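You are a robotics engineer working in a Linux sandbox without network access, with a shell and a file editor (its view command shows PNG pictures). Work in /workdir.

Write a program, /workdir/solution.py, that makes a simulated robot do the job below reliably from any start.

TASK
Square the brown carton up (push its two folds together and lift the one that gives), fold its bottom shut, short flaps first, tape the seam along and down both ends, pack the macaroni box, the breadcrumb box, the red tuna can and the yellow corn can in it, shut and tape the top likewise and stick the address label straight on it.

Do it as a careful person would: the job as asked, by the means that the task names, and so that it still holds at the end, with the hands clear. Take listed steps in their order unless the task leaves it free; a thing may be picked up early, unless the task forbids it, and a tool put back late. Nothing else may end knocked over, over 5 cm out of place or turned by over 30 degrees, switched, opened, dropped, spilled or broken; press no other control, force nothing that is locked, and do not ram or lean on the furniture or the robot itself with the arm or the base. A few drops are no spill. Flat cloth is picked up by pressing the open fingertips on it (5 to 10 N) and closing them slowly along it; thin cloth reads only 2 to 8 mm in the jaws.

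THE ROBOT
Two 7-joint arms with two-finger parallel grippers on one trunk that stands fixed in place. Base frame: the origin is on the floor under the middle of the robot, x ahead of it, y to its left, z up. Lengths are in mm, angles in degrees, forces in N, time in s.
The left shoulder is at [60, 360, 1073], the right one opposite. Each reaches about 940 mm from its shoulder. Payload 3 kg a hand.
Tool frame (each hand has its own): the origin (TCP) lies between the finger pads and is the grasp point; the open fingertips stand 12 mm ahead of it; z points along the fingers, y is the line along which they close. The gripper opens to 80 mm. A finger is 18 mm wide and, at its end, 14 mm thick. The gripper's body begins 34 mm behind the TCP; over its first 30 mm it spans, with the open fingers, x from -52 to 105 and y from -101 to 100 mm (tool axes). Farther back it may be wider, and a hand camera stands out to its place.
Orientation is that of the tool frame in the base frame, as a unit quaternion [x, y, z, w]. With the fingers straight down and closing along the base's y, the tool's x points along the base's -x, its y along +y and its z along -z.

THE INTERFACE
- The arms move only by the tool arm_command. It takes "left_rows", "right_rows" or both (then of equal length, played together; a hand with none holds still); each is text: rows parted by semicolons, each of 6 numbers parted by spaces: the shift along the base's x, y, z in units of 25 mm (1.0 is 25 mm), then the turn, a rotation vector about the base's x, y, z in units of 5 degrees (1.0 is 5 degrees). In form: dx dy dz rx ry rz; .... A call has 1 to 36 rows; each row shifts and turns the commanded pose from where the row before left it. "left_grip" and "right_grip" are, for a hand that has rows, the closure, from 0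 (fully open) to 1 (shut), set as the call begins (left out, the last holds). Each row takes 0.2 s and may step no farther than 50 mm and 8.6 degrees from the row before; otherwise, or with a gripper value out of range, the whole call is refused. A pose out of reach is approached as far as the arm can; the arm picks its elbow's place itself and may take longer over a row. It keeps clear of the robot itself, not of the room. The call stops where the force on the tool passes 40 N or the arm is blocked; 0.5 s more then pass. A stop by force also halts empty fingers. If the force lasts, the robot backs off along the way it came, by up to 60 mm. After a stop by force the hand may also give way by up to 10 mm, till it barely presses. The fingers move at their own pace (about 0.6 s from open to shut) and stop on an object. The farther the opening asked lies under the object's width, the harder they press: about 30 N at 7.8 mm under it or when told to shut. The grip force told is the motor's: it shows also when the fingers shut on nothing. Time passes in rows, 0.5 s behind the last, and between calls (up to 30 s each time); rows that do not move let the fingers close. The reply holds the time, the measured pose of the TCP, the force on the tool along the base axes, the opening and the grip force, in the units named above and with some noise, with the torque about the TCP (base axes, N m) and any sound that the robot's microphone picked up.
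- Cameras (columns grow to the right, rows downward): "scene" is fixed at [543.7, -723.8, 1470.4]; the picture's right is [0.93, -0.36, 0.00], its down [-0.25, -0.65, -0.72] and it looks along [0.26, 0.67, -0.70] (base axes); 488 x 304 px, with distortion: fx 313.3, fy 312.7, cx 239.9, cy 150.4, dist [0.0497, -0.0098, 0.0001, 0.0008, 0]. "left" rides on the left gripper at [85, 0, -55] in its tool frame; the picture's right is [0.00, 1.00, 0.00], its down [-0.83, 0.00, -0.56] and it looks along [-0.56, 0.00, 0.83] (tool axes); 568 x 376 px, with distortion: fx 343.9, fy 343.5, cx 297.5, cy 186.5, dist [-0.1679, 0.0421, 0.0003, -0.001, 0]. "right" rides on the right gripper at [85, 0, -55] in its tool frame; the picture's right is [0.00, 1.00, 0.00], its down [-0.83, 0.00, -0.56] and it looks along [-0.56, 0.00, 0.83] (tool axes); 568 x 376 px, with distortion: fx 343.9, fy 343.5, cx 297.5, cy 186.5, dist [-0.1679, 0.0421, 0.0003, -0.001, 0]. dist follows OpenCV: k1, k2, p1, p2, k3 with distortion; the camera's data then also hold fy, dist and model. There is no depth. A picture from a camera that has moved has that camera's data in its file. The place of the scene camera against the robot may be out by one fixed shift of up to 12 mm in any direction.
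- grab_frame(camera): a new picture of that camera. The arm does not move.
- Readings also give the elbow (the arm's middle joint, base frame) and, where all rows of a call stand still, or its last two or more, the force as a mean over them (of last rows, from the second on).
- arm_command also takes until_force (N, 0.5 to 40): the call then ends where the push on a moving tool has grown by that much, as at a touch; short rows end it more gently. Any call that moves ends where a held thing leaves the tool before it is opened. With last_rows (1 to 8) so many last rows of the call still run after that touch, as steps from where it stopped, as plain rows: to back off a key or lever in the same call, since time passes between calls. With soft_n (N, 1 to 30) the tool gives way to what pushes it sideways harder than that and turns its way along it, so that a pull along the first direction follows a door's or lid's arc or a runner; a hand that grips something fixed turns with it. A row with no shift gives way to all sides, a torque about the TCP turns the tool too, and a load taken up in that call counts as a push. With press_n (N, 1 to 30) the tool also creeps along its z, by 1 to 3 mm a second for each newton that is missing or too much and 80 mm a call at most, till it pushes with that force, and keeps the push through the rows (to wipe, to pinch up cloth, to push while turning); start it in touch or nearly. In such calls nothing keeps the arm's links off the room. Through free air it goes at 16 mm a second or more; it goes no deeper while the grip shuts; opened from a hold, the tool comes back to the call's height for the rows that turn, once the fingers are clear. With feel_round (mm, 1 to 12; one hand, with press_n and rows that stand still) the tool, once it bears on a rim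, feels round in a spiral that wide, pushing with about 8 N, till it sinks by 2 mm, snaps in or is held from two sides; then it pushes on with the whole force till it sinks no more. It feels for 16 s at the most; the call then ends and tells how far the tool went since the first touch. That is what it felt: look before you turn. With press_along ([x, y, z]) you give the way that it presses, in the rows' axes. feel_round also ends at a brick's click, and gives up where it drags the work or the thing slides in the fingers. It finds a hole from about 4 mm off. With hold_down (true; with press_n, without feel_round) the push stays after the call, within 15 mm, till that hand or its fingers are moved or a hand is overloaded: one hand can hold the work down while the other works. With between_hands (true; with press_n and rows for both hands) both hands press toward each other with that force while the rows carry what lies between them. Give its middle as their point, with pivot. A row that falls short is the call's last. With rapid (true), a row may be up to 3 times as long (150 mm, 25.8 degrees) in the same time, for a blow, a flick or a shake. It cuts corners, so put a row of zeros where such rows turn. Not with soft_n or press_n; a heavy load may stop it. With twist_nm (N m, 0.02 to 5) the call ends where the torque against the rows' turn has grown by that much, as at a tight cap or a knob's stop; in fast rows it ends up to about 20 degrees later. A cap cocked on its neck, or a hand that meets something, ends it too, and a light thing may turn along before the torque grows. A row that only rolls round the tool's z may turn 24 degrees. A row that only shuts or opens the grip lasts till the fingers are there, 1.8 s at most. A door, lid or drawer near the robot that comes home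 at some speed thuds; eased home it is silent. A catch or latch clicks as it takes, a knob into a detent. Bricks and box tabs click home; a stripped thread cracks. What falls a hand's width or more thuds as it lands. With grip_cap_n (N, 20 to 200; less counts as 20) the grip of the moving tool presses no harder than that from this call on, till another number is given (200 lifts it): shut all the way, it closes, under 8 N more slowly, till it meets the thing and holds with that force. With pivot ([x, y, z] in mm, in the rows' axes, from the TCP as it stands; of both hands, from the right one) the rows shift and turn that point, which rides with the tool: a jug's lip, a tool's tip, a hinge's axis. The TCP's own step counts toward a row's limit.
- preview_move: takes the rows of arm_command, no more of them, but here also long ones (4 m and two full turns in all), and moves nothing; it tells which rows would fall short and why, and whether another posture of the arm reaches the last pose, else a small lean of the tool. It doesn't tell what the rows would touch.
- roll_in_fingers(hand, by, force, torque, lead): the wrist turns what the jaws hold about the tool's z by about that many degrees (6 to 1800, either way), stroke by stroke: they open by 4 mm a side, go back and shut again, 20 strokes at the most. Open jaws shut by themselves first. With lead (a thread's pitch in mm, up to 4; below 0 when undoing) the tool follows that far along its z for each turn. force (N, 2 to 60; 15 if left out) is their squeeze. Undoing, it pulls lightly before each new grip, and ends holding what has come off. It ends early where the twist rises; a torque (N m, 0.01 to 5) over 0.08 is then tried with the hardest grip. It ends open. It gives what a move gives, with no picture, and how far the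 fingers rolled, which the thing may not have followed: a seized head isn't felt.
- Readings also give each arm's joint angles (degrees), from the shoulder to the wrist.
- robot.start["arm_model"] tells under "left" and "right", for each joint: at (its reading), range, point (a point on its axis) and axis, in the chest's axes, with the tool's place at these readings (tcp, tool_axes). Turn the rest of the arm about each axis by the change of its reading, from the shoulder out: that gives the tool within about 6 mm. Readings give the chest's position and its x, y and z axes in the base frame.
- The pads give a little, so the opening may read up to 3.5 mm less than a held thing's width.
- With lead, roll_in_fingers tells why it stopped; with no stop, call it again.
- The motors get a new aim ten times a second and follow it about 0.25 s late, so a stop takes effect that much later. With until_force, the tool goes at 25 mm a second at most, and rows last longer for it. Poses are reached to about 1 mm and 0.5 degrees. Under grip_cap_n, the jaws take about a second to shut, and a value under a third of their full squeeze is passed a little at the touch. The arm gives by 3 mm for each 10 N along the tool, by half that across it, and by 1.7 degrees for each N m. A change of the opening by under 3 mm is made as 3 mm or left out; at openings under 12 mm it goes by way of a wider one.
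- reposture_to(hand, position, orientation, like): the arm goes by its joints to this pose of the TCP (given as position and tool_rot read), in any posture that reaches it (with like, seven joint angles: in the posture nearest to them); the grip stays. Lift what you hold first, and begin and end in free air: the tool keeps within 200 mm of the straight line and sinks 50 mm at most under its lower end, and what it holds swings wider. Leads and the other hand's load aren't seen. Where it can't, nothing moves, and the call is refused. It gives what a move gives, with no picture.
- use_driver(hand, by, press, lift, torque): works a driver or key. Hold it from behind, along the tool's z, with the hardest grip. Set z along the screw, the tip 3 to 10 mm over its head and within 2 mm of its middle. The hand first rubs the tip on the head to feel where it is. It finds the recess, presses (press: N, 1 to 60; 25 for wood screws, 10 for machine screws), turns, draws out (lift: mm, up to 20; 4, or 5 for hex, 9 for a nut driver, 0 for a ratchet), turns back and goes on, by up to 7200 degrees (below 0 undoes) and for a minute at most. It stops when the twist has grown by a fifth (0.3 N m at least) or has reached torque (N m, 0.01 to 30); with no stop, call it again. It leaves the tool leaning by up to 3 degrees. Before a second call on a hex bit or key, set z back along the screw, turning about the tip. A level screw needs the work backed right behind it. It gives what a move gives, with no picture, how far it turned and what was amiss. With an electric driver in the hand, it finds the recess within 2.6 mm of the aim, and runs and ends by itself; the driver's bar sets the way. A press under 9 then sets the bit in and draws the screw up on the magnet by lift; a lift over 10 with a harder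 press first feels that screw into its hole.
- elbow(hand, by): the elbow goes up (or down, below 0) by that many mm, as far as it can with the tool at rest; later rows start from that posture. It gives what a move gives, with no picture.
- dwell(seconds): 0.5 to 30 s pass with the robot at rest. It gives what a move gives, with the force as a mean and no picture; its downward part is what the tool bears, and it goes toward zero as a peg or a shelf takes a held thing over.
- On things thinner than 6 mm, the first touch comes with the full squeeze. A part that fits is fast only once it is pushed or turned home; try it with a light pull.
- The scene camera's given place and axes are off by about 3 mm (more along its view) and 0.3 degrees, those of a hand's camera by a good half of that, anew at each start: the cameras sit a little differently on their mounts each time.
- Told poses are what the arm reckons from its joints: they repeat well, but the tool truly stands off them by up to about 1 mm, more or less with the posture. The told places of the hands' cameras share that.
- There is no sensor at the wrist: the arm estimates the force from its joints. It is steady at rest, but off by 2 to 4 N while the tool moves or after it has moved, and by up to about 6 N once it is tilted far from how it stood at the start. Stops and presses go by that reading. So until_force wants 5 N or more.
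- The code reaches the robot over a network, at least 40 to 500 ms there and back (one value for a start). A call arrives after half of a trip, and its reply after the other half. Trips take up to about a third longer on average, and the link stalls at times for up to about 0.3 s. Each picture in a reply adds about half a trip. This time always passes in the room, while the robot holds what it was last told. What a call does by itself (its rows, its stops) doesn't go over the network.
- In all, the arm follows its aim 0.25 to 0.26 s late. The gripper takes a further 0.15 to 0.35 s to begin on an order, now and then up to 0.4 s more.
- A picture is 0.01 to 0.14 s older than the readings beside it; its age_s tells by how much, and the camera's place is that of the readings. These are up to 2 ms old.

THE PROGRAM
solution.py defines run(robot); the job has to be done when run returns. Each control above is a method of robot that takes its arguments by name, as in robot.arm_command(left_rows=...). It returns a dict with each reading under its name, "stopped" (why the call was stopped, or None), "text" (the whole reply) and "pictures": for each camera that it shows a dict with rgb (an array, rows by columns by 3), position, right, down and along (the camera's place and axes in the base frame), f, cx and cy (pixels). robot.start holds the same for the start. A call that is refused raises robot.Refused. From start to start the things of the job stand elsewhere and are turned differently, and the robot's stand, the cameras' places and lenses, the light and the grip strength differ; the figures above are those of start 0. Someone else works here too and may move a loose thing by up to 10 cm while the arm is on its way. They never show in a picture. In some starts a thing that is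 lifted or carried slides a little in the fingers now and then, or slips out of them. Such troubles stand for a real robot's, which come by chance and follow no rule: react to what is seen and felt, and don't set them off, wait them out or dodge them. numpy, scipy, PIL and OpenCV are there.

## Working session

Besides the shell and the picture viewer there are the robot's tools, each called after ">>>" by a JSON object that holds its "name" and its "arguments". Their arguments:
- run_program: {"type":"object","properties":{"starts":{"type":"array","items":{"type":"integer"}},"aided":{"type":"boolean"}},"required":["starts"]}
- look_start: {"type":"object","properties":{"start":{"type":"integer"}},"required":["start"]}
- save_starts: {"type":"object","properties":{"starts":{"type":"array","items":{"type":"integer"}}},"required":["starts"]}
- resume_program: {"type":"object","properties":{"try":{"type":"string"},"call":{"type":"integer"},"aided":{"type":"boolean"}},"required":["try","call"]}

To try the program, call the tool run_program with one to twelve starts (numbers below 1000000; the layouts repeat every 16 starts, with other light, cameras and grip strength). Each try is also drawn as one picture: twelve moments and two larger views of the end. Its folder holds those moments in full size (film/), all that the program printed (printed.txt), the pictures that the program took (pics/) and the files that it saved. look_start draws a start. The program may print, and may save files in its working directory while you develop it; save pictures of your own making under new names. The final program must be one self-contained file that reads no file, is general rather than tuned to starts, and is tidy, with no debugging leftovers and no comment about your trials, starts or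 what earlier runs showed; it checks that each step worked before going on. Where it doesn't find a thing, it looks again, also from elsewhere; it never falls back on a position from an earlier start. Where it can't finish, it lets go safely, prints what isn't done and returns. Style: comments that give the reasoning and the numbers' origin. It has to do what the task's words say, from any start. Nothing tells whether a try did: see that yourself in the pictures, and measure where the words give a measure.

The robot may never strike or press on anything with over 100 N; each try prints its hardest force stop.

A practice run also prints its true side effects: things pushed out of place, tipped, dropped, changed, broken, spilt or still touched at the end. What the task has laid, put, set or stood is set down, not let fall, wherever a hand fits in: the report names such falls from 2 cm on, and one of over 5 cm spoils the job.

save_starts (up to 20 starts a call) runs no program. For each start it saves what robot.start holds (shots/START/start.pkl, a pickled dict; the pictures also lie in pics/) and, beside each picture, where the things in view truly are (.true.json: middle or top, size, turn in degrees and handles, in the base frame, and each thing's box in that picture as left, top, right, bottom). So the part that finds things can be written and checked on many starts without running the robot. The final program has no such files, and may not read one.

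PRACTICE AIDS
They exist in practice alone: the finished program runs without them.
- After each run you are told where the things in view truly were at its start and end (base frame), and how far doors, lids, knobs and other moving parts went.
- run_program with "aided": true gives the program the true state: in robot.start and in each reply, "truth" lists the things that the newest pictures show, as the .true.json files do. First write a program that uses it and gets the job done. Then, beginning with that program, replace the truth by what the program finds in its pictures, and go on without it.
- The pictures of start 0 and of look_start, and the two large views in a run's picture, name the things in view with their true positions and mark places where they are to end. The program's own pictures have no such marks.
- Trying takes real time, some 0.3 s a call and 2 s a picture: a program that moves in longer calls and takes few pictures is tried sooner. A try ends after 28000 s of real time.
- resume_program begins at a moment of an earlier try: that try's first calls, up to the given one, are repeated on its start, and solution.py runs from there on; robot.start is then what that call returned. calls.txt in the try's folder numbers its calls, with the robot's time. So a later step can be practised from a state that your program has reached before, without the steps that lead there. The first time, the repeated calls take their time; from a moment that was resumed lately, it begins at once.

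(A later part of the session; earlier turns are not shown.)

>>> {"name": "resume_program", "arguments": {"try": "098_start400", "call": 256, "aided": true}}

```text
start 400: the program crashed; ended at 601 s after 6 calls; force stops 0; side effects: none; picture: runs/100_start400/film.png
truly, at the start (base frame, mm): brown carton middle [718.0, -132.0, 752.0], turned -92.0 degrees; macaroni box middle [911.0, -155.0, 770.0], turned 178.0 degrees; brown carton inside top [673.0, -130.0, 828.0], turned -92.0 degrees; breadcrumb box middle [900.0, -293.0, 767.0], turned -114.0 degrees; red tuna can middle [740.0, 151.0, 769.0], turned 91.0 degrees; yellow corn can middle [752.0, 65.0, 771.0], turned -135.0 degrees; address label middle [853.0, 63.0, 825.0], turned -94.0 degrees; brown carton back bottom flap middle [623.0, -278.0, 761.0], turned to 0.0 degrees (shut 90.0, open 0.0); brown carton front bottom flap middle [629.0, -128.0, 752.0], turned to 0.0 degrees (shut 90.0, open 0.0); brown carton back wall middle [711.0, -281.0, 761.0], turned to 178.0 degrees (shut 90.0, open 0.0); brown carton left bottom flap middle [634.0, -93.0, 758.0], turned to 0.0 degrees (shut 90.0, open 0.0); brown carton left wall middle [719.0, -96.0, 758.0], turned to 2.0 degrees (shut 90.0, open 0.0); brown carton back top flap middle [800.0, -285.0, 761.0], turned to 0.0 degrees (shut 90.0, open 0.0); brown carton front top flap middle [807.0, -135.0, 752.0], turned to 0.0 degrees (shut 90.0, open 0.0); brown carton left top flap middle [804.0, -100.0, 758.0], turned to 0.0 degrees (shut 90.0, open 0.0); red tape gun middle [772.0, -467.0, 779.0], turned 15.0 degrees
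truly, at the end (base frame, mm): brown carton middle [676.0, -209.0, 803.0], turned 178.0 degrees; macaroni box middle [752.0, -123.0, 777.0], turned -89.0 degrees; brown carton inside top [679.0, -132.0, 758.0], turned 178.0 degrees; red tuna can middle [740.0, 151.0, 769.0], turned 91.0 degrees; yellow corn can middle [585.0, 103.0, 771.0], turned 135.0 degrees; address label middle [853.0, 63.0, 825.0], turned -94.0 degrees; brown carton front top flap middle [675.0, -236.0, 880.0], turned to -46.0 degrees (shut 90.0, open 0.0); brown carton right top flap middle [563.0, -127.0, 888.0], turned to -1.4 degrees (shut 90.0, open 0.0); brown carton left top flap middle [787.0, -136.0, 888.0], turned to 0.9 degrees (shut 90.0, open 0.0); brown carton back top flap middle [677.0, -27.0, 879.0], turned to -46.1 degrees (shut 90.0, open 0.0); brown carton right wall middle [564.0, -127.0, 803.0], turned to 87.4 degrees (shut 90.0, open 0.0); brown carton back wall middle [676.0, -55.0, 802.0], turned to 92.6 degrees (shut 90.0, open 0.0); brown carton left wall middle [788.0, -136.0, 803.0], turned to 87.4 degrees (shut 90.0, open 0.0); brown carton front bottom flap middle [678.0, -171.0, 752.0], turned to 89.8 degrees (shut 90.0, open 0.0); brown carton right bottom flap middle [603.0, -128.0, 756.0], turned to 89.7 degrees (shut 90.0, open 0.0); brown carton left bottom flap middle [750.0, -137.0, 756.0], turned to 89.7 degrees (shut 90.0, open 0.0)
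truly, parts that move: brown carton back bottom flap turns from 90 (shut) to 0 (open) degrees: 0 at the start, 0 to 89.7 on the way, 89.7 at the end; brown carton front bottom flap turns from 90 (shut) to 0 (open) degrees: 0 at the start, 0 to 89.9 on the way, 89.8 at the end; brown carton back wall turns from 90 (shut) to 0 (open) degrees: 178 at the start, 92.6 to 178 on the way, 92.6 at the end; brown carton left bottom flap turns from 90 (shut) to 0 (open) degrees: 0 at the start, 0 to 89.7 on the way, 89.7 at the end; brown carton left wall turns from 90 (shut) to 0 (open) degrees: 2 at the start, 2 to 87.4 on the way, 87.4 at the end; brown carton back top flap turns from 90 (shut) to 0 (open) degrees: 0 at the start, -46.3 to 0 on the way, -46.1 at the end; brown carton front top flap turns from 90 (shut) to 0 (open) degrees: 0 at the start, -46.3 to 0 on the way, -46 at the end; brown carton left top flap turns from 90 (shut) to 0 (open) degrees: 0 at the start, 0 to 1 on the way, 0.9 at the end
Traceback (most recent call last):
  File "solution.py", line 2013, in run
    job.travel_alone(R, job.view(R, job.carton.point(0, 0, -60), 90 * SIDE[R], 0, 300)); job.look(R)
    ~~~~~~~~~~~~~~~~^^^^^^^^^^^^^^^^^^^^^^^^^^^^^^^^^^^^^^^^^^^^^^^^^^^^^^^^^^^^^^^^^^^
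  File "solution.py", line 982, in travel_alone
    self.hands.travel({hand: pose, other: self.park(other)}, self.safe_height(), gaps={hand: gap})
    ~~~~~~~~~~~~~~~~~^^^^^^^^^^^^^^^^^^^^^^^^^^^^^^^^^^^^^^^^^^^^^^^^^^^^^^^^^^^^^^^^^^^^^^^^^^^^^
  File "solution.py", line 283, in travel
    self.follow(ways, step=48, swing=8.4, gaps=gaps)
    ~~~~~~~~~~~^^^^^^^^^^^^^^^^^^^^^^^^^^^^^^^^^^^^^
  File "solution.py", line 1887, in _fo
    try: return _f(s,ways,**k)
                ~~^^^^^^^^^^^^
  File "solution.py", line 219, in follow
    raise Stopped(reply['stopped'] or 'a pose was out of reach')
<run_path>.Stopped: a pose was out of reach
```

```bash
cd /workdir; cut -c1-330 runs/100_start400/log.txt | tail -12
```

```text
#239 t591 r  e2.0/0.1 659.5 -110.4 815.0 F 0.2 0.3 -0.1 T 0.05 -0.16 0.13 g0.0 q 14 39 2 103 49 45 73 
#240 t592 r  e1.9/0.1 668.4 -110.5 795.0 F -1.2 -1.9 -0.3 T 0.16 -0.29 -0.01 g0.0 q 13 40 4 104 54 35 64 
#241 t594 r  e1.8/0.4 668.2 -110.3 795.0 F -0.9 -1.4 -0.1 T 0.12 -0.23 0.14 g80.0 q 14 40 4 105 54 35 64 
#242 t595 r  e1.8/0.4 668.2 -110.3 795.0 F -0.9 -1.2 0.1 T 0.10 -0.23 0.13 g59.8 q 14 40 4 105 54 35 64 
#243 t598 r  e1.8/0.3 667.8 -110.2 993.0 F -0.6 -1.5 -1.0 T 0.26 -0.26 -0.07 g59.8 q 16 19 0 107 42 49 81 
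#244 t601 r travel_al:982 e2.0/0.4 667.3 -173.0 999.4 F -0.1 -0.1 0.5 T 0.03 -0.22 0.06 g80.0 q 11 17 -1 109 42 55 74 
#244 t601 l travel_al:982 e195.0/45.4 506.1 400.4 1084.1 F 2.1 -1.3 -0.5 T 0.02 0.20 -0.09 g79.7 q 22 -15 -25 131 -7 69 45 
```

```bash
cd /workdir; dev/final; wc solution.py; awk 'length>125' solution.py | wc -l; python3 -m pyflakes solution.py 2>&1 | head; sed -n 1,420p solution.py
```

```text
1882 lines, longest 125
 1881 12598 98150 solution.py
0
python3.13: No module named pyflakes
"""Set a flat carton up, tape its bottom, pack four goods, tape its top and label it.

Things are found by fitting their outlines to the pictures of the hands' cameras. The tape gun has to run toward
the robot, and the hands have to come at the flaps from both sides, so the carton is worked on at the table's near
edge and the goods are first set out round it. Each step is checked by eye or by feel, and repeated if need be.

Lengths are in mm, angles in degrees. A pose is (position, rotation matrix) of a TCP in the base frame.
"""
from contextlib import contextmanager, suppress
from itertools import chain, islice, product

import cv2
import numpy as np
from scipy.spatial.transform import Rotation

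X, Y, Z = np.eye(3)
L, R = 'left', 'right'
SIDE = {L: 1, R: -1}
CAMERA = np.array([85, 0, -55.0])       # in the tool's axes
SHOULDER = {h: np.array([60, 360 * SIDE[h], 1073.0]) for h in (L, R)}


def vec(*a):
    return np.array(a, float)


def unit(v):
    v = np.asarray(v, float)
    return v / np.linalg.norm(v)


def sind(a):
    return np.sin(np.radians(a))


def cosd(a):
    return np.cos(np.radians(a))


def heading(a):
    """The level unit vector at a degrees from the base's x."""
    return vec(cosd(a), sind(a), 0)


def azimuth(v):
    return np.degrees(np.arctan2(v[1], v[0]))


def wrapped(a, period=360):
    return (a + period / 2) % period - period / 2


def turn(axis, degrees):
    return Rotation.from_rotvec(unit(axis) * np.radians(degrees)).as_matrix()


def turn_between(a, b):
    """The rotation vector, in degrees, that takes orientation a to b."""
    return np.degrees(Rotation.from_matrix(b @ a.T).as_rotvec())


def leaning(camera, lean=0, roll=0):
    """The tool pointing down, with its camera on the side of this azimuth.

    lean swings the fingers toward the camera's side, which raises the camera; roll then turns the tool
    about that level direction, which raises one finger over the other.
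    """
    x = heading(camera)
    y = np.cross(-Z, x)
    return turn(x, roll) @ turn(y, lean) @ np.column_stack([x, y, -Z])


def backed(pose, by):
    """The pose drawn back along the fingers."""
    return pose[0] - by * pose[1][:, 2], pose[1]


def shifted(pose, by):
    return pose[0] + by, pose[1]


class Frame:
    """Upright axes at some place."""

    def __init__(self, origin, yaw=0.0):
        self.origin, self.yaw, self.rot = np.array(origin, float), yaw, turn(Z, yaw)

    def point(self, x, y, z):
        return self.origin + self.rot @ vec(x, y, z)

    def moved(self, x, y, z, yaw=0):
        return Frame(self.point(x, y, z), self.yaw + yaw)

    def tip(self, point, camera, lean=0, roll=0, edge=0):
        """The pose with the fingertips at this point: their middle, or their edge toward (1) or away
        from (-1) the camera. They stand 12 mm ahead of the TCP and are 18 mm wide."""
        rot = leaning(self.yaw + camera, lean, roll)
        return self.point(*point) - 12 * rot[:, 2] - 9 * edge * rot[:, 0], rot


class Trouble(Exception):
    """A step could not be done."""


class Stopped(Trouble):
    """The robot ended a move early."""


class Slipped(Trouble):
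    """A thing has left the fingers."""


class Arm:
    """Kinematics of one arm, from the model that the robot gives."""

    def __init__(self, start, hand):
        model = start['arm_model'][hand]
        chest = np.array(start['chest position'])
        self.at = np.array(model['at'], float)
        self.low, self.high = (np.array(model['range'], float) + [4, -4]).T
        self.low[3] = max(self.low[3], 30)      # short of the stretched elbow
        self.points = np.array(model['point']) + chest
        self.axes = np.array([unit(a) for a in model['axis']])
        self.tcp = np.array(model['tcp']) + chest
        self.rot = Rotation.from_matrix(np.array(model['tool_axes']).T).as_matrix()

    def forward(self, q):
        steps = Rotation.from_rotvec(self.axes * np.radians(q - self.at)[:, None]).as_matrix()
        rot, shift, points, axes = np.eye(3), np.zeros(3), [], []
        for point, axis, step in zip(self.points, self.axes, steps):
            points.append(rot @ point + shift)
            axes.append(rot @ axis)
            shift = shift + rot @ (point - step @ point)
            rot = rot @ step
        return rot @ self.tcp + shift, rot @ self.rot, np.array(points), np.array(axes)

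    def solve(self, p, rot, q):
        """Joint angles for a pose, searched from q, and how far (mm) they miss it."""
        q = np.clip(np.array(q, float), self.low, self.high)
        for _ in range(40):
            here, here_rot, points, axes = self.forward(q)
            error = np.r_[(p - here) / 300, np.radians(turn_between(here_rot, rot))]
            if np.linalg.norm(error) < 1e-3:
                break
            jacobian = np.vstack([np.cross(axes, here - points).T / 300, axes.T])
            free = np.ones(7)
            for _ in range(3):
                j = jacobian * free
                dq = np.degrees(j.T @ np.linalg.solve(j @ j.T + 1e-3 * np.eye(6), error))
                held = ((q <= self.low) & (dq < 0)) | ((q >= self.high) & (dq > 0))
                if not held.any():
                    break
                free[held] = 0
            q = np.clip(q + dq * min(1, 20 / max(1e-9, abs(dq).max())), self.low, self.high)
        return q, 300 * np.linalg.norm(error)


class Hands:
    """The robot, commanded by absolute poses instead of rows."""

    def __init__(self, robot):
        self.robot = robot
        self.last = robot.start
        self.arms = {h: Arm(robot.start, h) for h in (L, R)}
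        self.aim = {h: self.pose(h) for h in (L, R)}
        self.holds = {}             # by hand: the width of what it holds, and the pose that puts it back
        self.heard = ''

    def call(self, name, **arguments):
        reply = getattr(self.robot, name)(**arguments)
        if 'left_position' in reply:
            self.last = reply
        self.heard += ' '.join(line for line in reply['text'].split('\n') if line.startswith('heard'))
        return reply

    def pose(self, hand):
        rot = Rotation.from_quat(self.last[hand + '_tool_rot']).as_matrix()
        return np.array(self.last[hand + '_position'], float), rot

    def force(self, hand):
        return np.array(self.last[hand + '_contact_force'], float)

    def gap(self, hand):
        return self.last[hand + '_finger_gap']

    def joints(self, hand):
        return np.array(self.last[hand + '_joint angles'], float)

    def follow(self, ways, step=45, swing=8, gaps=None, **options):
        """Play lists of poses, {hand: [(position, orientation), ...]}, together.

        step (mm) and swing (degrees) are the most per row of 0.2 s.
        """
        rows, ends = {h: [] for h in ways}, {h: [] for h in ways}
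        at = {h: self.aim[h] for h in ways}
        for i in range(max(len(way) for way in ways.values())):
            legs = {}
            for h, way in ways.items():
                p, rot = way[min(i, len(way) - 1)]
                legs[h] = (p - at[h][0], turn_between(at[h][1], rot))
            n = max(max(np.linalg.norm(d) / step, np.linalg.norm(r) / swing) for d, r in legs.values())
            n = max(1, int(np.ceil(n - 1e-6)))
            for h, (d, r) in legs.items():
                for _ in range(n):
                    rows[h].append(' '.join('%.4f' % v for v in np.r_[d / n / 25, r / n / 5]))
                    at[h] = (at[h][0] + d / n, Rotation.from_rotvec(np.radians(r / n)).as_matrix() @ at[h][1])
                    ends[h].append(at[h])
        for h, gap in (gaps or {}).items():
            options[h + '_grip'] = 1 - gap / 80
            self.holds.pop(h, None)
        count = len(next(iter(rows.values())))
        for first in range(0, count, 36):
            reply = self.call('arm_command', **{h + '_rows': '; '.join(rows[h][first:first + 36]) for h in ways},
                              **options)
            for h in ways:
                self.aim[h] = ends[h][min(first + 36, count) - 1]
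            # 40 N, the most that the arm pushes with, bend it by less than this.
            short = any(np.linalg.norm(self.pose(h)[0] - self.aim[h][0]) > 25 or
                        np.linalg.norm(turn_between(self.pose(h)[1], self.aim[h][1])) > 10 for h in ways)
            empty = [h for h, (width, _) in self.holds.items() if self.gap(h) < width - 8]
            if reply['stopped'] or short or empty:
                self.settle((L, R) if reply['stopped'] else ways)       # a stop also ends the other hand's push
                if empty:
                    del self.holds[empty[0]]
                    print('The %s hand has lost what it held.' % empty[0])
                    raise Slipped('it slipped out of the fingers')
                raise Stopped(reply['stopped'] or 'a pose was out of reach')

    def settle(self, hands):
        """Count the next rows from where the hands are, so that small errors don't add up."""
        for h in hands:
            self.aim[h] = self.pose(h)

    def move(self, hand, *poses, gap=None, **options):
        self.follow({hand: poses}, gaps=None if gap is None else {hand: gap}, **options)

    def shift(self, hand, by, **options):
        self.move(hand, shifted(self.aim[hand], by), **options)

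    def meets(self, hand, *poses, force=10, **options):
        """Move slowly, and tell whether the hand met something on the way and stopped there."""
        try:
            self.move(hand, *poses, until_force=force, **options)
        except Stopped:
            return True
        return False

    def grip(self, hand, gap, **options):
        self.shift(hand, np.zeros(3), gap=gap, **options)
        return self.gap(hand)

    def take_hold(self, hand, pose, width, back=None):
        """Go the last bit to a grasp and shut the fingers. Tell whether they hold a thing this wide. If the
        job has to be given up, the thing is put down at the pose back, or else where it was taken."""
        if self.meets(hand, pose) or not -5 < self.grip(hand, 0) - width < width / 5:
            return False
        self.holds[hand] = width, back or pose
        return True

    def put(self, hand, pose, over, gap):
        """Carry what the hand holds to this pose, lower it until it stands, and open the fingers."""
        self.travel({hand: shifted(pose, 25 * Z)}, over)
        self.meets(hand, pose, force=7)
        self.grip(hand, gap)

    def wait(self, seconds):
        self.call('dwell', seconds=seconds)

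    def travel(self, goals, over, gaps=None):
        """Take hands through free air to poses: up to the height over, across, and down.

        The last joint can't go all round, so the tool's turn about the vertical is counted out in full
        instead of being taken the shortest way.
        """
        spans = {}
        for h, (p, rot) in goals.items():
            self.unwind(h, 75)
            here, here_rot = self.aim[h]
            spans[h] = (self.unwound(h, here, here_rot, 180 + SIDE[h] * self.joints(h)[6]),
                        self.unwound(h, p, rot, 180 - SIDE[h] * 45))
        count = 1 + int(max(np.linalg.norm(b - a) for a, b in spans.values()) / 8)
        ways = {}
        for h, (a, b) in spans.items():
            first, last = (self.raised(h, pose, over) for pose in (self.aim[h], goals[h]))
            ways[h] = []
            for t in np.linspace(0, 1, count + 1):
                *swing, camera = a + t * (b - a)
                rot = Rotation.from_rotvec(np.radians([*swing, 0])).as_matrix() @ leaning(camera)
                ways[h].append((first + t * (last - first), rot))
            ways[h].append(goals[h])
        self.follow(ways, step=48, swing=8.4, gaps=gaps)
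        self.settle(goals)

    def raised(self, hand, pose, height):
        """The place at this height over a pose, drawn in toward the shoulder where the arm is too short."""
        p, rot = pose
        if p[2] >= height:
            return p
        places = [vec(p[0], p[1], height) - by * heading(azimuth(p - SHOULDER[hand])) for by in range(0, 100, 15)]
        return next((place for place in places if self.reaches(hand, (place, rot))), places[0])

    def unwound(self, hand, p, rot, near):
        """The fingers' swing from straight down (about x and y) and the camera's azimuth, the latter
        within half a turn of near, which is counted from the direction in which the arm reaches."""
        axis = np.cross(-Z, rot[:, 2])
        sine = np.linalg.norm(axis)
        swing = axis / max(sine, 1e-9) * np.arctan2(sine, -rot[2, 2])
        camera = azimuth(Rotation.from_rotvec(-swing).apply(rot[:, 0]))
        near += azimuth(p - SHOULDER[hand])
        return vec(*np.degrees(swing[:2]), near + wrapped(camera - near))

    def posture(self, hand, pose):
        """Joint angles for a pose with the elbow up, and how far they miss it."""
        p, rot = pose
        reach = azimuth(p - SHOULDER[hand])
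        last = SIDE[hand] * (self.unwound(hand, p, rot, 180 - SIDE[hand] * 45)[2] - reach - 180)
        return self.arms[hand].solve(p, rot, vec(-SIDE[hand] * reach, 50, 0, 80, 0, 50, last))

    def reaches(self, hand, pose):
        return self.posture(hand, pose)[1] < 1

    def unwind(self, hand, limit):
        """With the upper arm upright, joints 1 and 3 can wind up against each other until one of them
        meets its end. Past the limit this undoes that, high up, since the hand swings wide meanwhile."""
        if abs(self.joints(hand)[2]) > limit:
            p, rot = pose = self.raised(hand, self.aim[hand], 1100), self.aim[hand][1]
            with suppress(Stopped):
                self.move(hand, pose)
            with suppress(self.robot.Refused):
                self.call('reposture_to', hand=hand, position=p.tolist(),
                          orientation=Rotation.from_matrix(rot).as_quat().tolist(),
                          like=self.posture(hand, pose)[0].tolist())
            self.settle([hand])


# Sizes in mm, measured on the things themselves.
TABLE = 750.0                   # the table top's height
LENGTH, WIDTH, FLAP = 220, 150, 75      # the carton's inside, and the length of its flaps
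CARD = 3.4                      # the card's thickness
WALL = 101                      # from hinge to hinge; the short flaps' hinges lie a card's thickness lower
UPENDED_RIM = TABLE + 177       # the long flaps' hinges while the carton stands on its open top flaps
UPRIGHT_RIM = TABLE + 104.5     # and while it stands on its taped bottom
LABEL = (114, 76)
FEEDER_TOP = TABLE + 75
GUN_AXIS = TABLE + 29           # the middle of the tape gun's handle as it lies
HANDLE = (-58.6, 67.2), (-10.3, 10.3), (-18, 18)        # its extent from there, x toward the roll
ROLL = vec(126, 26.4, 0)        # the middle of the roll of tape, 55 in radius
ROLLER = vec(236, -34, 0)       # and of the roller that presses the tape on, 12 in radius

MACARONI, BREADCRUMBS, TUNA, CORN = 'macaroni box', 'breadcrumb box', 'tuna can', 'corn can'
BOXES, CANS = (BREADCRUMBS, MACARONI), (TUNA, CORN)
SIZES = {MACARONI: (110, 54, 40), BREADCRUMBS: (90, 50, 34), TUNA: (55, 55, 38), CORN: (55, 55, 42)}
COLOURS = {MACARONI: 'blue', BREADCRUMBS: 'orange', TUNA: 'red', CORN: 'yellow'}


def on_flap(angle, radius, off=CARD):
    """The point on a flap's outer face, as (outward, up) from its hinge; angle is 0 upright, 90 shut."""
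    return off * cosd(angle) - radius * sind(angle), off * sind(angle) + radius * cosd(angle)


class Block(Frame):
    """An upright box or cylinder, with its axes at the middle of its foot."""

    def __init__(self, frame, size, cylinder=False):
        super().__init__(frame.origin, frame.yaw)
        self.size, self.cylinder = size, cylinder

    def at(self, frame):
        return Block(frame, self.size, self.cylinder)

    def turned_from(self, other):
        return 0 if self.cylinder else wrapped(self.yaw - other.yaw, 180)

    def outline(self):
        """Points round its foot and its top."""
        length, width, height = self.size
        if self.cylinder:
            ring = [heading(a) * width / 2 for a in range(0, 360, 10)]
        else:
            ring = [vec(*p, 0) * (length, width, 0) for t in np.linspace(-0.5, 0.5, 6)
                    for p in ((t, -0.5), (t, 0.5), (-0.5, t), (0.5, t))]
        return np.vstack([ring, ring + height * Z]) @ self.rot.T + self.origin

    def distance(self, points):
        """Roughly how far the nearest of these points lies outside it."""
        x, y, z = ((points - self.origin) @ self.rot).T
        length, width, height = self.size
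        aside = np.hypot(x, y) - width / 2 if self.cylinder else np.maximum(abs(x) - length / 2, abs(y) - width / 2)
        return np.maximum(aside, abs(z - height / 2) - height / 2).min()

    def grasp(self, camera, lean, roll, depth, along=0):
        """The pose with the fingertips this far below its top, and this far from its middle toward the
        camera's side. What bears is the pads' last 10 mm, whose middle is 7 mm ahead of the TCP."""
        rot = leaning(camera, lean, roll)
        return self.origin + (self.size[2] - depth + 5) * Z + along * heading(camera) - 7 * rot[:, 2], rot


def open_carton(rim):
    """The upright carton as Blocks, with its long flaps spread by 50 degrees."""
    flaps = {'flaps at %d' % up: Block(rim.moved(0, 0, up - 8), (LENGTH, WIDTH + 2.4 * up, 20)) for up in (15, 30, 45)}
    return {'carton': Block(rim.moved(0, 0, -WALL - CARD), (LENGTH + 10, WIDTH + 8, WALL + FLAP)), **flaps}


def hand_parts(gap):
    """The hand as boxes: ranges of the tool's x and y, and of the distance behind the fingertips."""
    fingers = [((-9, 9), sorted((s * gap / 2, s * (gap / 2 + thick))), d)
               for s in (-1, 1) for thick, d in ((14, (0, 18)), (24, (25, 46)))]
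    body, camera, bracket, wrist = (((-24, 24), (-101, 101), (46, 105)), ((64, 106), (-21, 21), (46, 88)),
                                    ((-52, 31), (-18, 18), (62, 102)), ((-44, 44), (-44, 44), (115, 200)))
    return fingers + [body, camera, bracket, wrist]


def hand_points(pose, gap):
    """Points through the whole hand, less than 25 mm apart."""
    grids = [np.meshgrid(*(np.linspace(a, b, 2 + int((b - a) / 25)) for a, b in part)) for part in hand_parts(gap)]
    x, y, d = np.hstack([np.reshape(grid, (3, -1)) for grid in grids])
    return np.column_stack([x, y, 12 - d]) @ pose[1].T + pose[0]


class View:
```

```bash
cd /workdir; cp solution.py /tmp/final_v4.py; rm -rf /tmp/src_bak_1735; cp -r src /tmp/src_bak_1735
```

```text
(no output)
```

>>> {"name": "run_program", "arguments": {"starts": [500,501,502,503,504,505,506,507,508,509,510,511]}}

```text
start 500: the program ran to its end; ended at 922 s after 371 calls; force stops 0; side effects: none; picture: runs/101_start500/film.png
truly, at the start (base frame, mm): brown carton middle [723.0, -325.0, 752.0], turned -90.0 degrees; macaroni box middle [924.0, -263.0, 770.0], turned -142.0 degrees; brown carton inside top [678.0, -325.0, 828.0], turned -90.0 degrees; breadcrumb box middle [924.0, -450.0, 767.0], turned 175.0 degrees; red tuna can middle [765.0, -9.0, 769.0], turned 10.0 degrees; yellow corn can middle [605.0, -130.0, 771.0], turned -32.0 degrees; address label middle [848.0, -55.0, 825.0], turned -90.0 degrees; brown carton front bottom flap middle [634.0, -325.0, 752.0], turned to 0.0 degrees (shut 90.0, open 0.0); brown carton left bottom flap middle [638.0, -290.0, 758.0], turned to 0.0 degrees (shut 90.0, open 0.0); brown carton back bottom flap middle [634.0, -475.0, 761.0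], turned to 0.0 degrees (shut 90.0, open 0.0); brown carton right bottom flap middle [638.0, -510.0, 754.0], turned to -0.0 degrees (shut 90.0, open 0.0); brown carton left wall middle [723.0, -290.0, 758.0], turned to 2.0 degrees (shut 90.0, open 0.0); brown carton back wall middle [723.0, -475.0, 761.0], turned to 178.0 degrees (shut 90.0, open 0.0); brown carton right wall middle [723.0, -510.0, 754.0], turned to 2.0 degrees (shut 90.0, open 0.0); brown carton left top flap middle [808.0, -290.0, 758.0], turned to 0.0 degrees (shut 90.0, open 0.0); brown carton front top flap middle [812.0, -325.0, 752.0], turned to 0.0 degrees (shut 90.0, open 0.0)
truly, at the end (base frame, mm): brown carton middle [674.0, -265.0, 802.0], turned 178.0 degrees; address label middle [672.0, -154.0, 855.0], turned -92.0 degrees; brown carton right top flap middle [599.0, -185.0, 849.0], turned to 89.8 degrees (shut 90.0, open 0.0); brown carton back top flap middle [671.0, -150.0, 853.0], turned to 90.1 degrees (shut 90.0, open 0.0); brown carton front top flap middle [675.0, -227.0, 853.0], turned to 90.2 degrees (shut 90.0, open 0.0); brown carton right wall middle [561.0, -186.0, 802.0], turned to 87.7 degrees (shut 90.0, open 0.0); brown carton back wall middle [672.0, -112.0, 802.0], turned to 92.3 degrees (shut 90.0, open 0.0); brown carton left top flap middle [746.0, -192.0, 849.0], turned to 89.8 degrees (shut 90.0, open 0.0); brown carton left wall middle [785.0, -192.0, 802.0], turned to 87.7 degrees (shut 90.0, open 0.0)
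truly, parts that move: brown carton front bottom flap turns from 90 (shut) to 0 (open) degrees: 0 at the start, -63.7 to 90.3 on the way, 90 at the end; brown carton left bottom flap turns from 90 (shut) to 0 (open) degrees: 0 at the start, 0 to 122.7 on the way, 89.7 at the end; brown carton back bottom flap turns from 90 (shut) to 0 (open) degrees: 0 at the start, -62.8 to 90.3 on the way, 90 at the end; brown carton right bottom flap turns from 90 (shut) to 0 (open) degrees: -0 at the start, -1.4 to 127.7 on the way, 89.7 at the end; brown carton left wall turns from 90 (shut) to 0 (open) degrees: 2 at the start, 2 to 135 on the way, 87.7 at the end; brown carton back wall turns from 90 (shut) to 0 (open) degrees: 178 at the start, 45 to 178 on the way, 92.3 at the end; brown carton right wall turns from 90 (shut) to 0 (open) degrees: 2 at the start, 2 to 135 on the way, 87.7 at the end; brown carton left top flap turns from 90 (shut) to 0 (open) degrees: 0 at the start, 0 to 112.9 on the way, 89.8 at the end
The right hand has lost what it held.
The carton is packed, taped and labelled.

start 501: the program ran to its end; ended at 865 s after 355 calls; force stops 0; side effects: none; picture: runs/101_start501/film.png
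truly, at the start (base frame, mm): brown carton middle [723.0, -225.0, 752.0], turned -90.0 degrees; macaroni box middle [919.0, -110.0, 770.0], turned 51.0 degrees; brown carton inside top [678.0, -225.0, 828.0], turned -90.0 degrees; breadcrumb box middle [939.0, -292.0, 767.0], turned -68.0 degrees; red tuna can middle [752.0, 11.0, 769.0], turned -93.0 degrees; yellow corn can middle [634.0, 60.0, 771.0], turned 133.0 degrees; address label middle [848.0, 45.0, 825.0], turned -90.0 degrees; brown carton back bottom flap middle [634.0, -375.0, 761.0], turned to 0.0 degrees (shut 90.0, open 0.0); brown carton front bottom flap middle [634.0, -225.0, 752.0], turned to 0.0 degrees (shut 90.0, open 0.0); brown carton left bottom flap middle [638.0, -190.0, 758.0], turned to 0.0 degrees (shut 90.0, open 0.0); brown carton right bottom flap middle [638.0, -410.0, 754.0], turned to -0.0 degrees (shut 90.0, open 0.0); label feeder middle [874.0, 45.0, 787.0], turned -90.0 degrees; brown carton back wall middle [723.0, -375.0, 761.0], turned to 178.0 degrees (shut 90.0, open 0.0); brown carton left wall middle [723.0, -190.0, 758.0], turned to 2.0 degrees (shut 90.0, open 0.0); brown carton right wall middle [723.0, -410.0, 754.0], turned to 2.0 degrees (shut 90.0, open 0.0); brown carton back top flap middle [812.0, -375.0, 761.0], turned to 0.0 degrees (shut 90.0, open 0.0)
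truly, at the end (base frame, mm): brown carton middle [673.0, -252.0, 802.0], turned 178.0 degrees; address label middle [674.0, -142.0, 855.0], turned -91.0 degrees; brown carton right top flap middle [598.0, -171.0, 849.0], turned to 89.9 degrees (shut 90.0, open 0.0); brown carton back top flap middle [670.0, -136.0, 853.0], turned to 90.2 degrees (shut 90.0, open 0.0); brown carton front top flap middle [674.0, -214.0, 853.0], turned to 90.2 degrees (shut 90.0, open 0.0); brown carton right wall middle [560.0, -172.0, 802.0], turned to 87.5 degrees (shut 90.0, open 0.0); brown carton back wall middle [671.0, -98.0, 802.0], turned to 92.5 degrees (shut 90.0, open 0.0); brown carton left top flap middle [746.0, -179.0, 849.0], turned to 89.9 degrees (shut 90.0, open 0.0); brown carton left wall middle [784.0, -178.0, 802.0], turned to 87.5 degrees (shut 90.0, open 0.0)
truly, parts that move: brown carton back bottom flap turns from 90 (shut) to 0 (open) degrees: 0 at the start, -62.9 to 90.3 on the way, 90 at the end; brown carton front bottom flap turns from 90 (shut) to 0 (open) degrees: 0 at the start, -63.6 to 90.3 on the way, 90 at the end; brown carton left bottom flap turns from 90 (shut) to 0 (open) degrees: 0 at the start, 0 to 125.7 on the way, 89.7 at the end; brown carton right bottom flap turns from 90 (shut) to 0 (open) degrees: -0 at the start, -1.7 to 128.4 on the way, 89.7 at the end; brown carton back wall turns from 90 (shut) to 0 (open) degrees: 178 at the start, 45 to 178 on the way, 92.5 at the end; brown carton left wall turns from 90 (shut) to 0 (open) degrees: 2 at the start, 2 to 135 on the way, 87.5 at the end; brown carton right wall turns from 90 (shut) to 0 (open) degrees: 2 at the start, 2 to 135 on the way, 87.5 at the end; brown carton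 back top flap turns from 90 (shut) to 0 (open) degrees: 0 at the start, -81.7 to 90.3 on the way, 90.2 at the end
The carton is packed, taped and labelled.

start 502: the program ran to its end; ended at 872 s after 349 calls; force stops 0; side effects: none; picture: runs/101_start502/film.png
truly, at the start (base frame, mm): brown carton middle [661.0, -131.0, 752.0], turned -73.0 degrees; macaroni box middle [926.0, -165.0, 770.0], turned 75.0 degrees; brown carton inside top [618.0, -144.0, 828.0], turned -73.0 degrees; breadcrumb box middle [920.0, -310.0, 767.0], turned 9.0 degrees; red tuna can middle [783.0, 64.0, 769.0], turned -161.0 degrees; yellow corn can middle [700.0, 169.0, 771.0], turned -120.0 degrees; address label middle [888.0, 78.0, 825.0], turned -92.0 degrees; brown carton back bottom flap middle [619.0, -300.0, 761.0], turned to 0.0 degrees (shut 90.0, open 0.0); brown carton right bottom flap middle [632.0, -333.0, 754.0], turned to -0.0 degrees (shut 90.0, open 0.0); brown carton back wall middle [704.0, -275.0, 761.0], turned to 178.0 degrees (shut 90.0, open 0.0); brown carton right wall middle [714.0, -309.0, 754.0], turned to 2.0 degrees (shut 90.0, open 0.0); brown carton front bottom flap middle [576.0, -157.0, 752.0], turned to 0.0 degrees (shut 90.0, open 0.0); red tape gun middle [755.0, -496.0, 779.0], turned 13.0 degrees; brown carton left bottom flap middle [570.0, -122.0, 758.0], turned to 0.0 degrees (shut 90.0, open 0.0); brown carton back top flap middle [789.0, -250.0, 761.0], turned to 0.0 degrees (shut 90.0, open 0.0); brown carton left wall middle [651.0, -98.0, 758.0], turned to 2.0 degrees (shut 90.0, open 0.0)
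truly, at the end (base frame, mm): brown carton middle [675.0, -206.0, 802.0], turned 178.0 degrees; address label middle [673.0, -95.0, 855.0], turned -92.0 degrees; brown carton right top flap middle [600.0, -125.0, 849.0], turned to 89.9 degrees (shut 90.0, open 0.0); brown carton back top flap middle [672.0, -90.0, 853.0], turned to 90.2 degrees (shut 90.0, open 0.0); brown carton front top flap middle [676.0, -167.0, 853.0], turned to 90.2 degrees (shut 90.0, open 0.0); brown carton right wall middle [562.0, -125.0, 802.0], turned to 87.4 degrees (shut 90.0, open 0.0); brown carton back wall middle [673.0, -52.0, 802.0], turned to 92.6 degrees (shut 90.0, open 0.0); brown carton left top flap middle [747.0, -132.0, 849.0], turned to 89.9 degrees (shut 90.0, open 0.0); brown carton left wall middle [786.0, -132.0, 802.0], turned to 87.4 degrees (shut 90.0, open 0.0)
truly, parts that move: brown carton back bottom flap turns from 90 (shut) to 0 (open) degrees: 0 at the start, -62 to 90.3 on the way, 90 at the end; brown carton right bottom flap turns from 90 (shut) to 0 (open) degrees: -0 at the start, -1.1 to 128.4 on the way, 89.7 at the end; brown carton back wall turns from 90 (shut) to 0 (open) degrees: 178 at the start, 45 to 178 on the way, 92.6 at the end; brown carton right wall turns from 90 (shut) to 0 (open) degrees: 2 at the start, 2 to 135 on the way, 87.4 at the end; brown carton front bottom flap turns from 90 (shut) to 0 (open) degrees: 0 at the start, -63.8 to 90.3 on the way, 90 at the end; brown carton left bottom flap turns from 90 (shut) to 0 (open) degrees: 0 at the start, 0 to 124.7 on the way, 89.7 at the end; brown carton back top flap turns from 90 (shut) to 0 (open) degrees: 0 at the start, -82.3 to 90.3 on the way, 90.2 at the end; brown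 carton left wall turns from 90 (shut) to 0 (open) degrees: 2 at the start, 2 to 135 on the way, 87.4 at the end
The carton is packed, taped and labelled.

start 503: the program ran to its end; ended at 949 s after 368 calls; force stops 0; side effects: none; picture: runs/101_start503/film.png
truly, at the start (base frame, mm): brown carton middle [735.0, -298.0, 752.0], turned -92.0 degrees; macaroni box middle [924.0, -172.0, 770.0], turned -70.0 degrees; brown carton inside top [690.0, -297.0, 828.0], turned -92.0 degrees; breadcrumb box middle [925.0, -388.0, 767.0], turned 1.0 degrees; red tuna can middle [634.0, -107.0, 769.0], turned 131.0 degrees; yellow corn can middle [668.0, 37.0, 771.0], turned -89.0 degrees; address label middle [839.0, -7.0, 825.0], turned -85.0 degrees; brown carton back bottom flap middle [641.0, -445.0, 761.0], turned to 0.0 degrees (shut 90.0, open 0.0); brown carton right bottom flap middle [644.0, -480.0, 754.0], turned to -0.0 degrees (shut 90.0, open 0.0); brown carton front bottom flap middle [646.0, -295.0, 752.0], turned to 0.0 degrees (shut 90.0, open 0.0); brown carton left bottom flap middle [651.0, -260.0, 758.0], turned to 0.0 degrees (shut 90.0, open 0.0); brown carton back wall middle [730.0, -448.0, 761.0], turned to 178.0 degrees (shut 90.0, open 0.0); brown carton left wall middle [736.0, -263.0, 758.0], turned to 2.0 degrees (shut 90.0, open 0.0); red tape gun middle [751.0, -632.0, 779.0], turned 17.0 degrees; brown carton back top flap middle [819.0, -451.0, 761.0], turned to 0.0 degrees (shut 90.0, open 0.0)
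truly, at the end (base frame, mm): brown carton middle [669.0, -252.0, 802.0], turned 179.0 degrees; address label middle [665.0, -140.0, 855.0], turned -92.0 degrees; brown carton right top flap middle [595.0, -172.0, 849.0], turned to 89.9 degrees (shut 90.0, open 0.0); brown carton front top flap middle [670.0, -214.0, 853.0], turned to 90.2 degrees (shut 90.0, open 0.0); brown carton back top flap middle [666.0, -136.0, 853.0], turned to 90.2 degrees (shut 90.0, open 0.0); brown carton right wall middle [556.0, -172.0, 802.0], turned to 87.5 degrees (shut 90.0, open 0.0); brown carton back wall middle [667.0, -98.0, 802.0], turned to 92.5 degrees (shut 90.0, open 0.0); brown carton left top flap middle [742.0, -178.0, 849.0], turned to 89.9 degrees (shut 90.0, open 0.0); brown carton left wall middle [780.0, -178.0, 802.0], turned to 87.4 degrees (shut 90.0, open 0.0)
truly, parts that move: brown carton back bottom flap turns from 90 (shut) to 0 (open) degrees: 0 at the start, -61.6 to 90.3 on the way, 90 at the end; brown carton right bottom flap turns from 90 (shut) to 0 (open) degrees: -0 at the start, -0 to 124.4 on the way, 89.7 at the end; brown carton front bottom flap turns from 90 (shut) to 0 (open) degrees: 0 at the start, -63.3 to 90.3 on the way, 90 at the end; brown carton left bottom flap turns from 90 (shut) to 0 (open) degrees: 0 at the start, 0 to 127.8 on the way, 89.7 at the end; brown carton back wall turns from 90 (shut) to 0 (open) degrees: 178 at the start, 45 to 178 on the way, 92.5 at the end; brown carton left wall turns from 90 (shut) to 0 (open) degrees: 2 at the start, 2 to 135 on the way, 87.4 at the end; brown carton back top flap turns from 90 (shut) to 0 (open) degrees: 0 at the start, -80.8 to 90.3 on the way, 90.2 at the end; brown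 carton left top flap turns from 90 (shut) to 0 (open) degrees: 0 at the start, 0 to 113.5 on the way, 89.9 at the end
The carton is packed, taped and labelled.

start 504: the program ran to its end; ended at 799 s after 326 calls; force stops 0; side effects: none; picture: runs/101_start504/film.png
truly, at the start (base frame, mm): brown carton middle [706.0, -48.0, 752.0], turned -94.0 degrees; macaroni box middle [913.0, -88.0, 770.0], turned 174.0 degrees; brown carton inside top [661.0, -44.0, 828.0], turned -94.0 degrees; breadcrumb box middle [882.0, -182.0, 767.0], turned 9.0 degrees; red tuna can middle [649.0, 137.0, 769.0], turned 130.0 degrees; yellow corn can middle [915.0, 127.0, 771.0], turned 164.0 degrees; address label middle [756.0, 235.0, 825.0], turned -74.0 degrees; label feeder middle [781.0, 242.0, 787.0], turned -74.0 degrees; brown carton back bottom flap middle [606.0, -190.0, 761.0], turned to 0.0 degrees (shut 90.0, open 0.0); brown carton right bottom flap middle [607.0, -226.0, 754.0], turned to -0.0 degrees (shut 90.0, open 0.0); brown carton back wall middle [694.0, -197.0, 761.0], turned to 178.0 degrees (shut 90.0, open 0.0); brown carton right wall middle [692.0, -232.0, 754.0], turned to 2.0 degrees (shut 90.0, open 0.0); brown carton front bottom flap middle [617.0, -41.0, 752.0], turned to 0.0 degrees (shut 90.0, open 0.0); brown carton left bottom flap middle [624.0, -6.0, 758.0], turned to 0.0 degrees (shut 90.0, open 0.0); brown carton left wall middle [708.0, -13.0, 758.0], turned to 2.0 degrees (shut 90.0, open 0.0)
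truly, at the end (base frame, mm): brown carton middle [668.0, -116.0, 802.0], turned 177.0 degrees; macaroni box middle [746.0, -31.0, 777.0], turned -93.0 degrees; breadcrumb box middle [665.0, -34.0, 770.0], turned 86.0 degrees; red tuna can middle [664.0, -69.0, 806.0], turned 143.0 degrees; yellow corn can middle [667.0, -2.0, 808.0], turned -82.0 degrees; address label middle [756.0, 235.0, 825.0], turned -74.0 degrees; brown carton back top flap middle [669.0, 7.0, 876.0], turned to 53.1 degrees (shut 90.0, open 0.0); brown carton front top flap middle [670.0, -86.0, 876.0], turned to 53.0 degrees (shut 90.0, open 0.0); label feeder middle [781.0, 242.0, 787.0], turned -74.0 degrees; brown carton back wall middle [670.0, 38.0, 802.0], turned to 92.5 degrees (shut 90.0, open 0.0); brown carton right top flap middle [596.0, -34.0, 850.0], turned to 88.8 degrees (shut 90.0, open 0.0); brown carton right wall middle [558.0, -33.0, 802.0], turned to 87.5 degrees (shut 90.0, open 0.0)
truly, parts that move: brown carton back bottom flap turns from 90 (shut) to 0 (open) degrees: 0 at the start, -62.2 to 90.3 on the way, 90 at the end; brown carton right bottom flap turns from 90 (shut) to 0 (open) degrees: -0 at the start, -0 to 123.2 on the way, 89.7 at the end; brown carton back wall turns from 90 (shut) to 0 (open) degrees: 178 at the start, 45 to 178 on the way, 92.5 at the end; brown carton right wall turns from 90 (shut) to 0 (open) degrees: 2 at the start, 2 to 135 on the way, 87.5 at the end; brown carton front bottom flap turns from 90 (shut) to 0 (open) degrees: 0 at the start, -63.1 to 90.3 on the way, 90 at the end; brown carton left bottom flap turns from 90 (shut) to 0 (open) degrees: 0 at the start, 0 to 127.3 on the way, 89.7 at the end; brown carton left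 wall turns from 90 (shut) to 0 (open) degrees: 2 at the start, 2 to 135 on the way, 87.5 at the end; brown carton left top flap turns from 90 (shut) to 0 (open) degrees: 0 at the start, 0 to 114.5 on the way, 89.3 at the end
The right hand has lost what it held.
The tape gun fell and was not put back: did not see how the tape gun lies.
Could not tape the top: did not see how the tape gun lies.
Not done: tape the top; stick the label on.

start 505: the program ran to its end; ended at 913 s after 369 calls; force stops 0; side effects: none; picture: runs/101_start505/film.png
truly, at the start (base frame, mm): macaroni box middle [916.0, -171.0, 770.0], turned -85.0 degrees; brown carton inside top [679.0, -191.0, 828.0], turned -101.0 degrees; breadcrumb box middle [902.0, -355.0, 767.0], turned -27.0 degrees; red tuna can middle [761.0, -1.0, 769.0], turned -95.0 degrees; yellow corn can middle [658.0, 84.0, 771.0], turned -166.0 degrees; address label middle [905.0, 82.0, 825.0], turned -78.0 degrees; brown carton back bottom flap middle [608.0, -330.0, 761.0], turned to 0.0 degrees (shut 90.0, open 0.0); brown carton back wall middle [695.0, -347.0, 761.0], turned to 178.0 degrees (shut 90.0, open 0.0); brown carton front bottom flap middle [636.0, -183.0, 752.0], turned to 0.0 degrees (shut 90.0, open 0.0); brown carton left bottom flap middle [646.0, -149.0, 758.0], turned to 0.0 degrees (shut 90.0, open 0.0); brown carton back top flap middle [782.0, -363.0, 761.0], turned to 0.0 degrees (shut 90.0, open 0.0); red tape gun middle [746.0, -553.0, 779.0], turned 11.0 degrees
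truly, at the end (base frame, mm): brown carton middle [657.0, -249.0, 802.0], turned 178.0 degrees; address label middle [657.0, -141.0, 855.0], turned -92.0 degrees; brown carton right top flap middle [582.0, -168.0, 849.0], turned to 89.9 degrees (shut 90.0, open 0.0); brown carton back top flap middle [654.0, -133.0, 853.0], turned to 90.2 degrees (shut 90.0, open 0.0); brown carton front top flap middle [658.0, -211.0, 853.0], turned to 90.2 degrees (shut 90.0, open 0.0); brown carton right wall middle [544.0, -168.0, 802.0], turned to 87.5 degrees (shut 90.0, open 0.0); brown carton back wall middle [655.0, -95.0, 802.0], turned to 92.5 degrees (shut 90.0, open 0.0); brown carton left top flap middle [730.0, -176.0, 849.0], turned to 89.9 degrees (shut 90.0, open 0.0); brown carton back bottom flap middle [654.0, -133.0, 752.0], turned to 90.0 degrees (shut 90.0, open 0.0); brown carton left wall middle [768.0, -176.0, 802.0], turned to 87.5 degrees (shut 90.0, open 0.0)
truly, parts that move: brown carton back bottom flap turns from 90 (shut) to 0 (open) degrees: 0 at the start, -63 to 90.3 on the way, 90 at the end; brown carton back wall turns from 90 (shut) to 0 (open) degrees: 178 at the start, 45 to 178 on the way, 92.5 at the end; brown carton front bottom flap turns from 90 (shut) to 0 (open) degrees: 0 at the start, -64.3 to 90.3 on the way, 90 at the end; brown carton left bottom flap turns from 90 (shut) to 0 (open) degrees: 0 at the start, 0 to 126 on the way, 89.7 at the end; brown carton back top flap turns from 90 (shut) to 0 (open) degrees: 0 at the start, -82 to 90.3 on the way, 90.2 at the end; brown carton left wall turns from 90 (shut) to 0 (open) degrees: 2 at the start, 2 to 135 on the way, 87.5 at the end; brown carton left top flap turns from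 90 (shut) to 0 (open) degrees: 0 at the start, 0 to 127.7 on the way, 89.9 at the end; brown carton front top flap turns from 90 (shut) to 0 (open) degrees: 0 at the start, -83.7 to 90.3 on the way, 90.2 at the end
The carton is packed, taped and labelled.

start 506: the program ran to its end; ended at 929 s after 378 calls; force stops 0; side effects: none; picture: runs/101_start506/film.png
truly, at the start (base frame, mm): brown carton middle [723.0, -175.0, 752.0], turned -90.0 degrees; macaroni box middle [918.0, -100.0, 770.0], turned -87.0 degrees; brown carton inside top [678.0, -175.0, 828.0], turned -90.0 degrees; breadcrumb box middle [916.0, -215.0, 767.0], turned -178.0 degrees; red tuna can middle [691.0, 9.0, 769.0], turned -167.0 degrees; yellow corn can middle [601.0, -8.0, 771.0], turned 174.0 degrees; address label middle [848.0, 95.0, 825.0], turned -90.0 degrees; brown carton back bottom flap middle [634.0, -325.0, 761.0], turned to 0.0 degrees (shut 90.0, open 0.0); brown carton back wall middle [723.0, -325.0, 761.0], turned to 178.0 degrees (shut 90.0, open 0.0); brown carton front bottom flap middle [634.0, -175.0, 752.0], turned to 0.0 degrees (shut 90.0, open 0.0); brown carton left bottom flap middle [638.0, -140.0, 758.0], turned to 0.0 degrees (shut 90.0, open 0.0); brown carton back top flap middle [812.0, -325.0, 761.0], turned to 0.0 degrees (shut 90.0, open 0.0); label feeder middle [874.0, 95.0, 787.0], turned -90.0 degrees; brown carton left wall middle [723.0, -140.0, 758.0], turned to 2.0 degrees (shut 90.0, open 0.0); red tape gun middle [747.0, -546.0, 779.0], turned 10.0 degrees; brown carton front top flap middle [812.0, -175.0, 752.0], turned to 0.0 degrees (shut 90.0, open 0.0)
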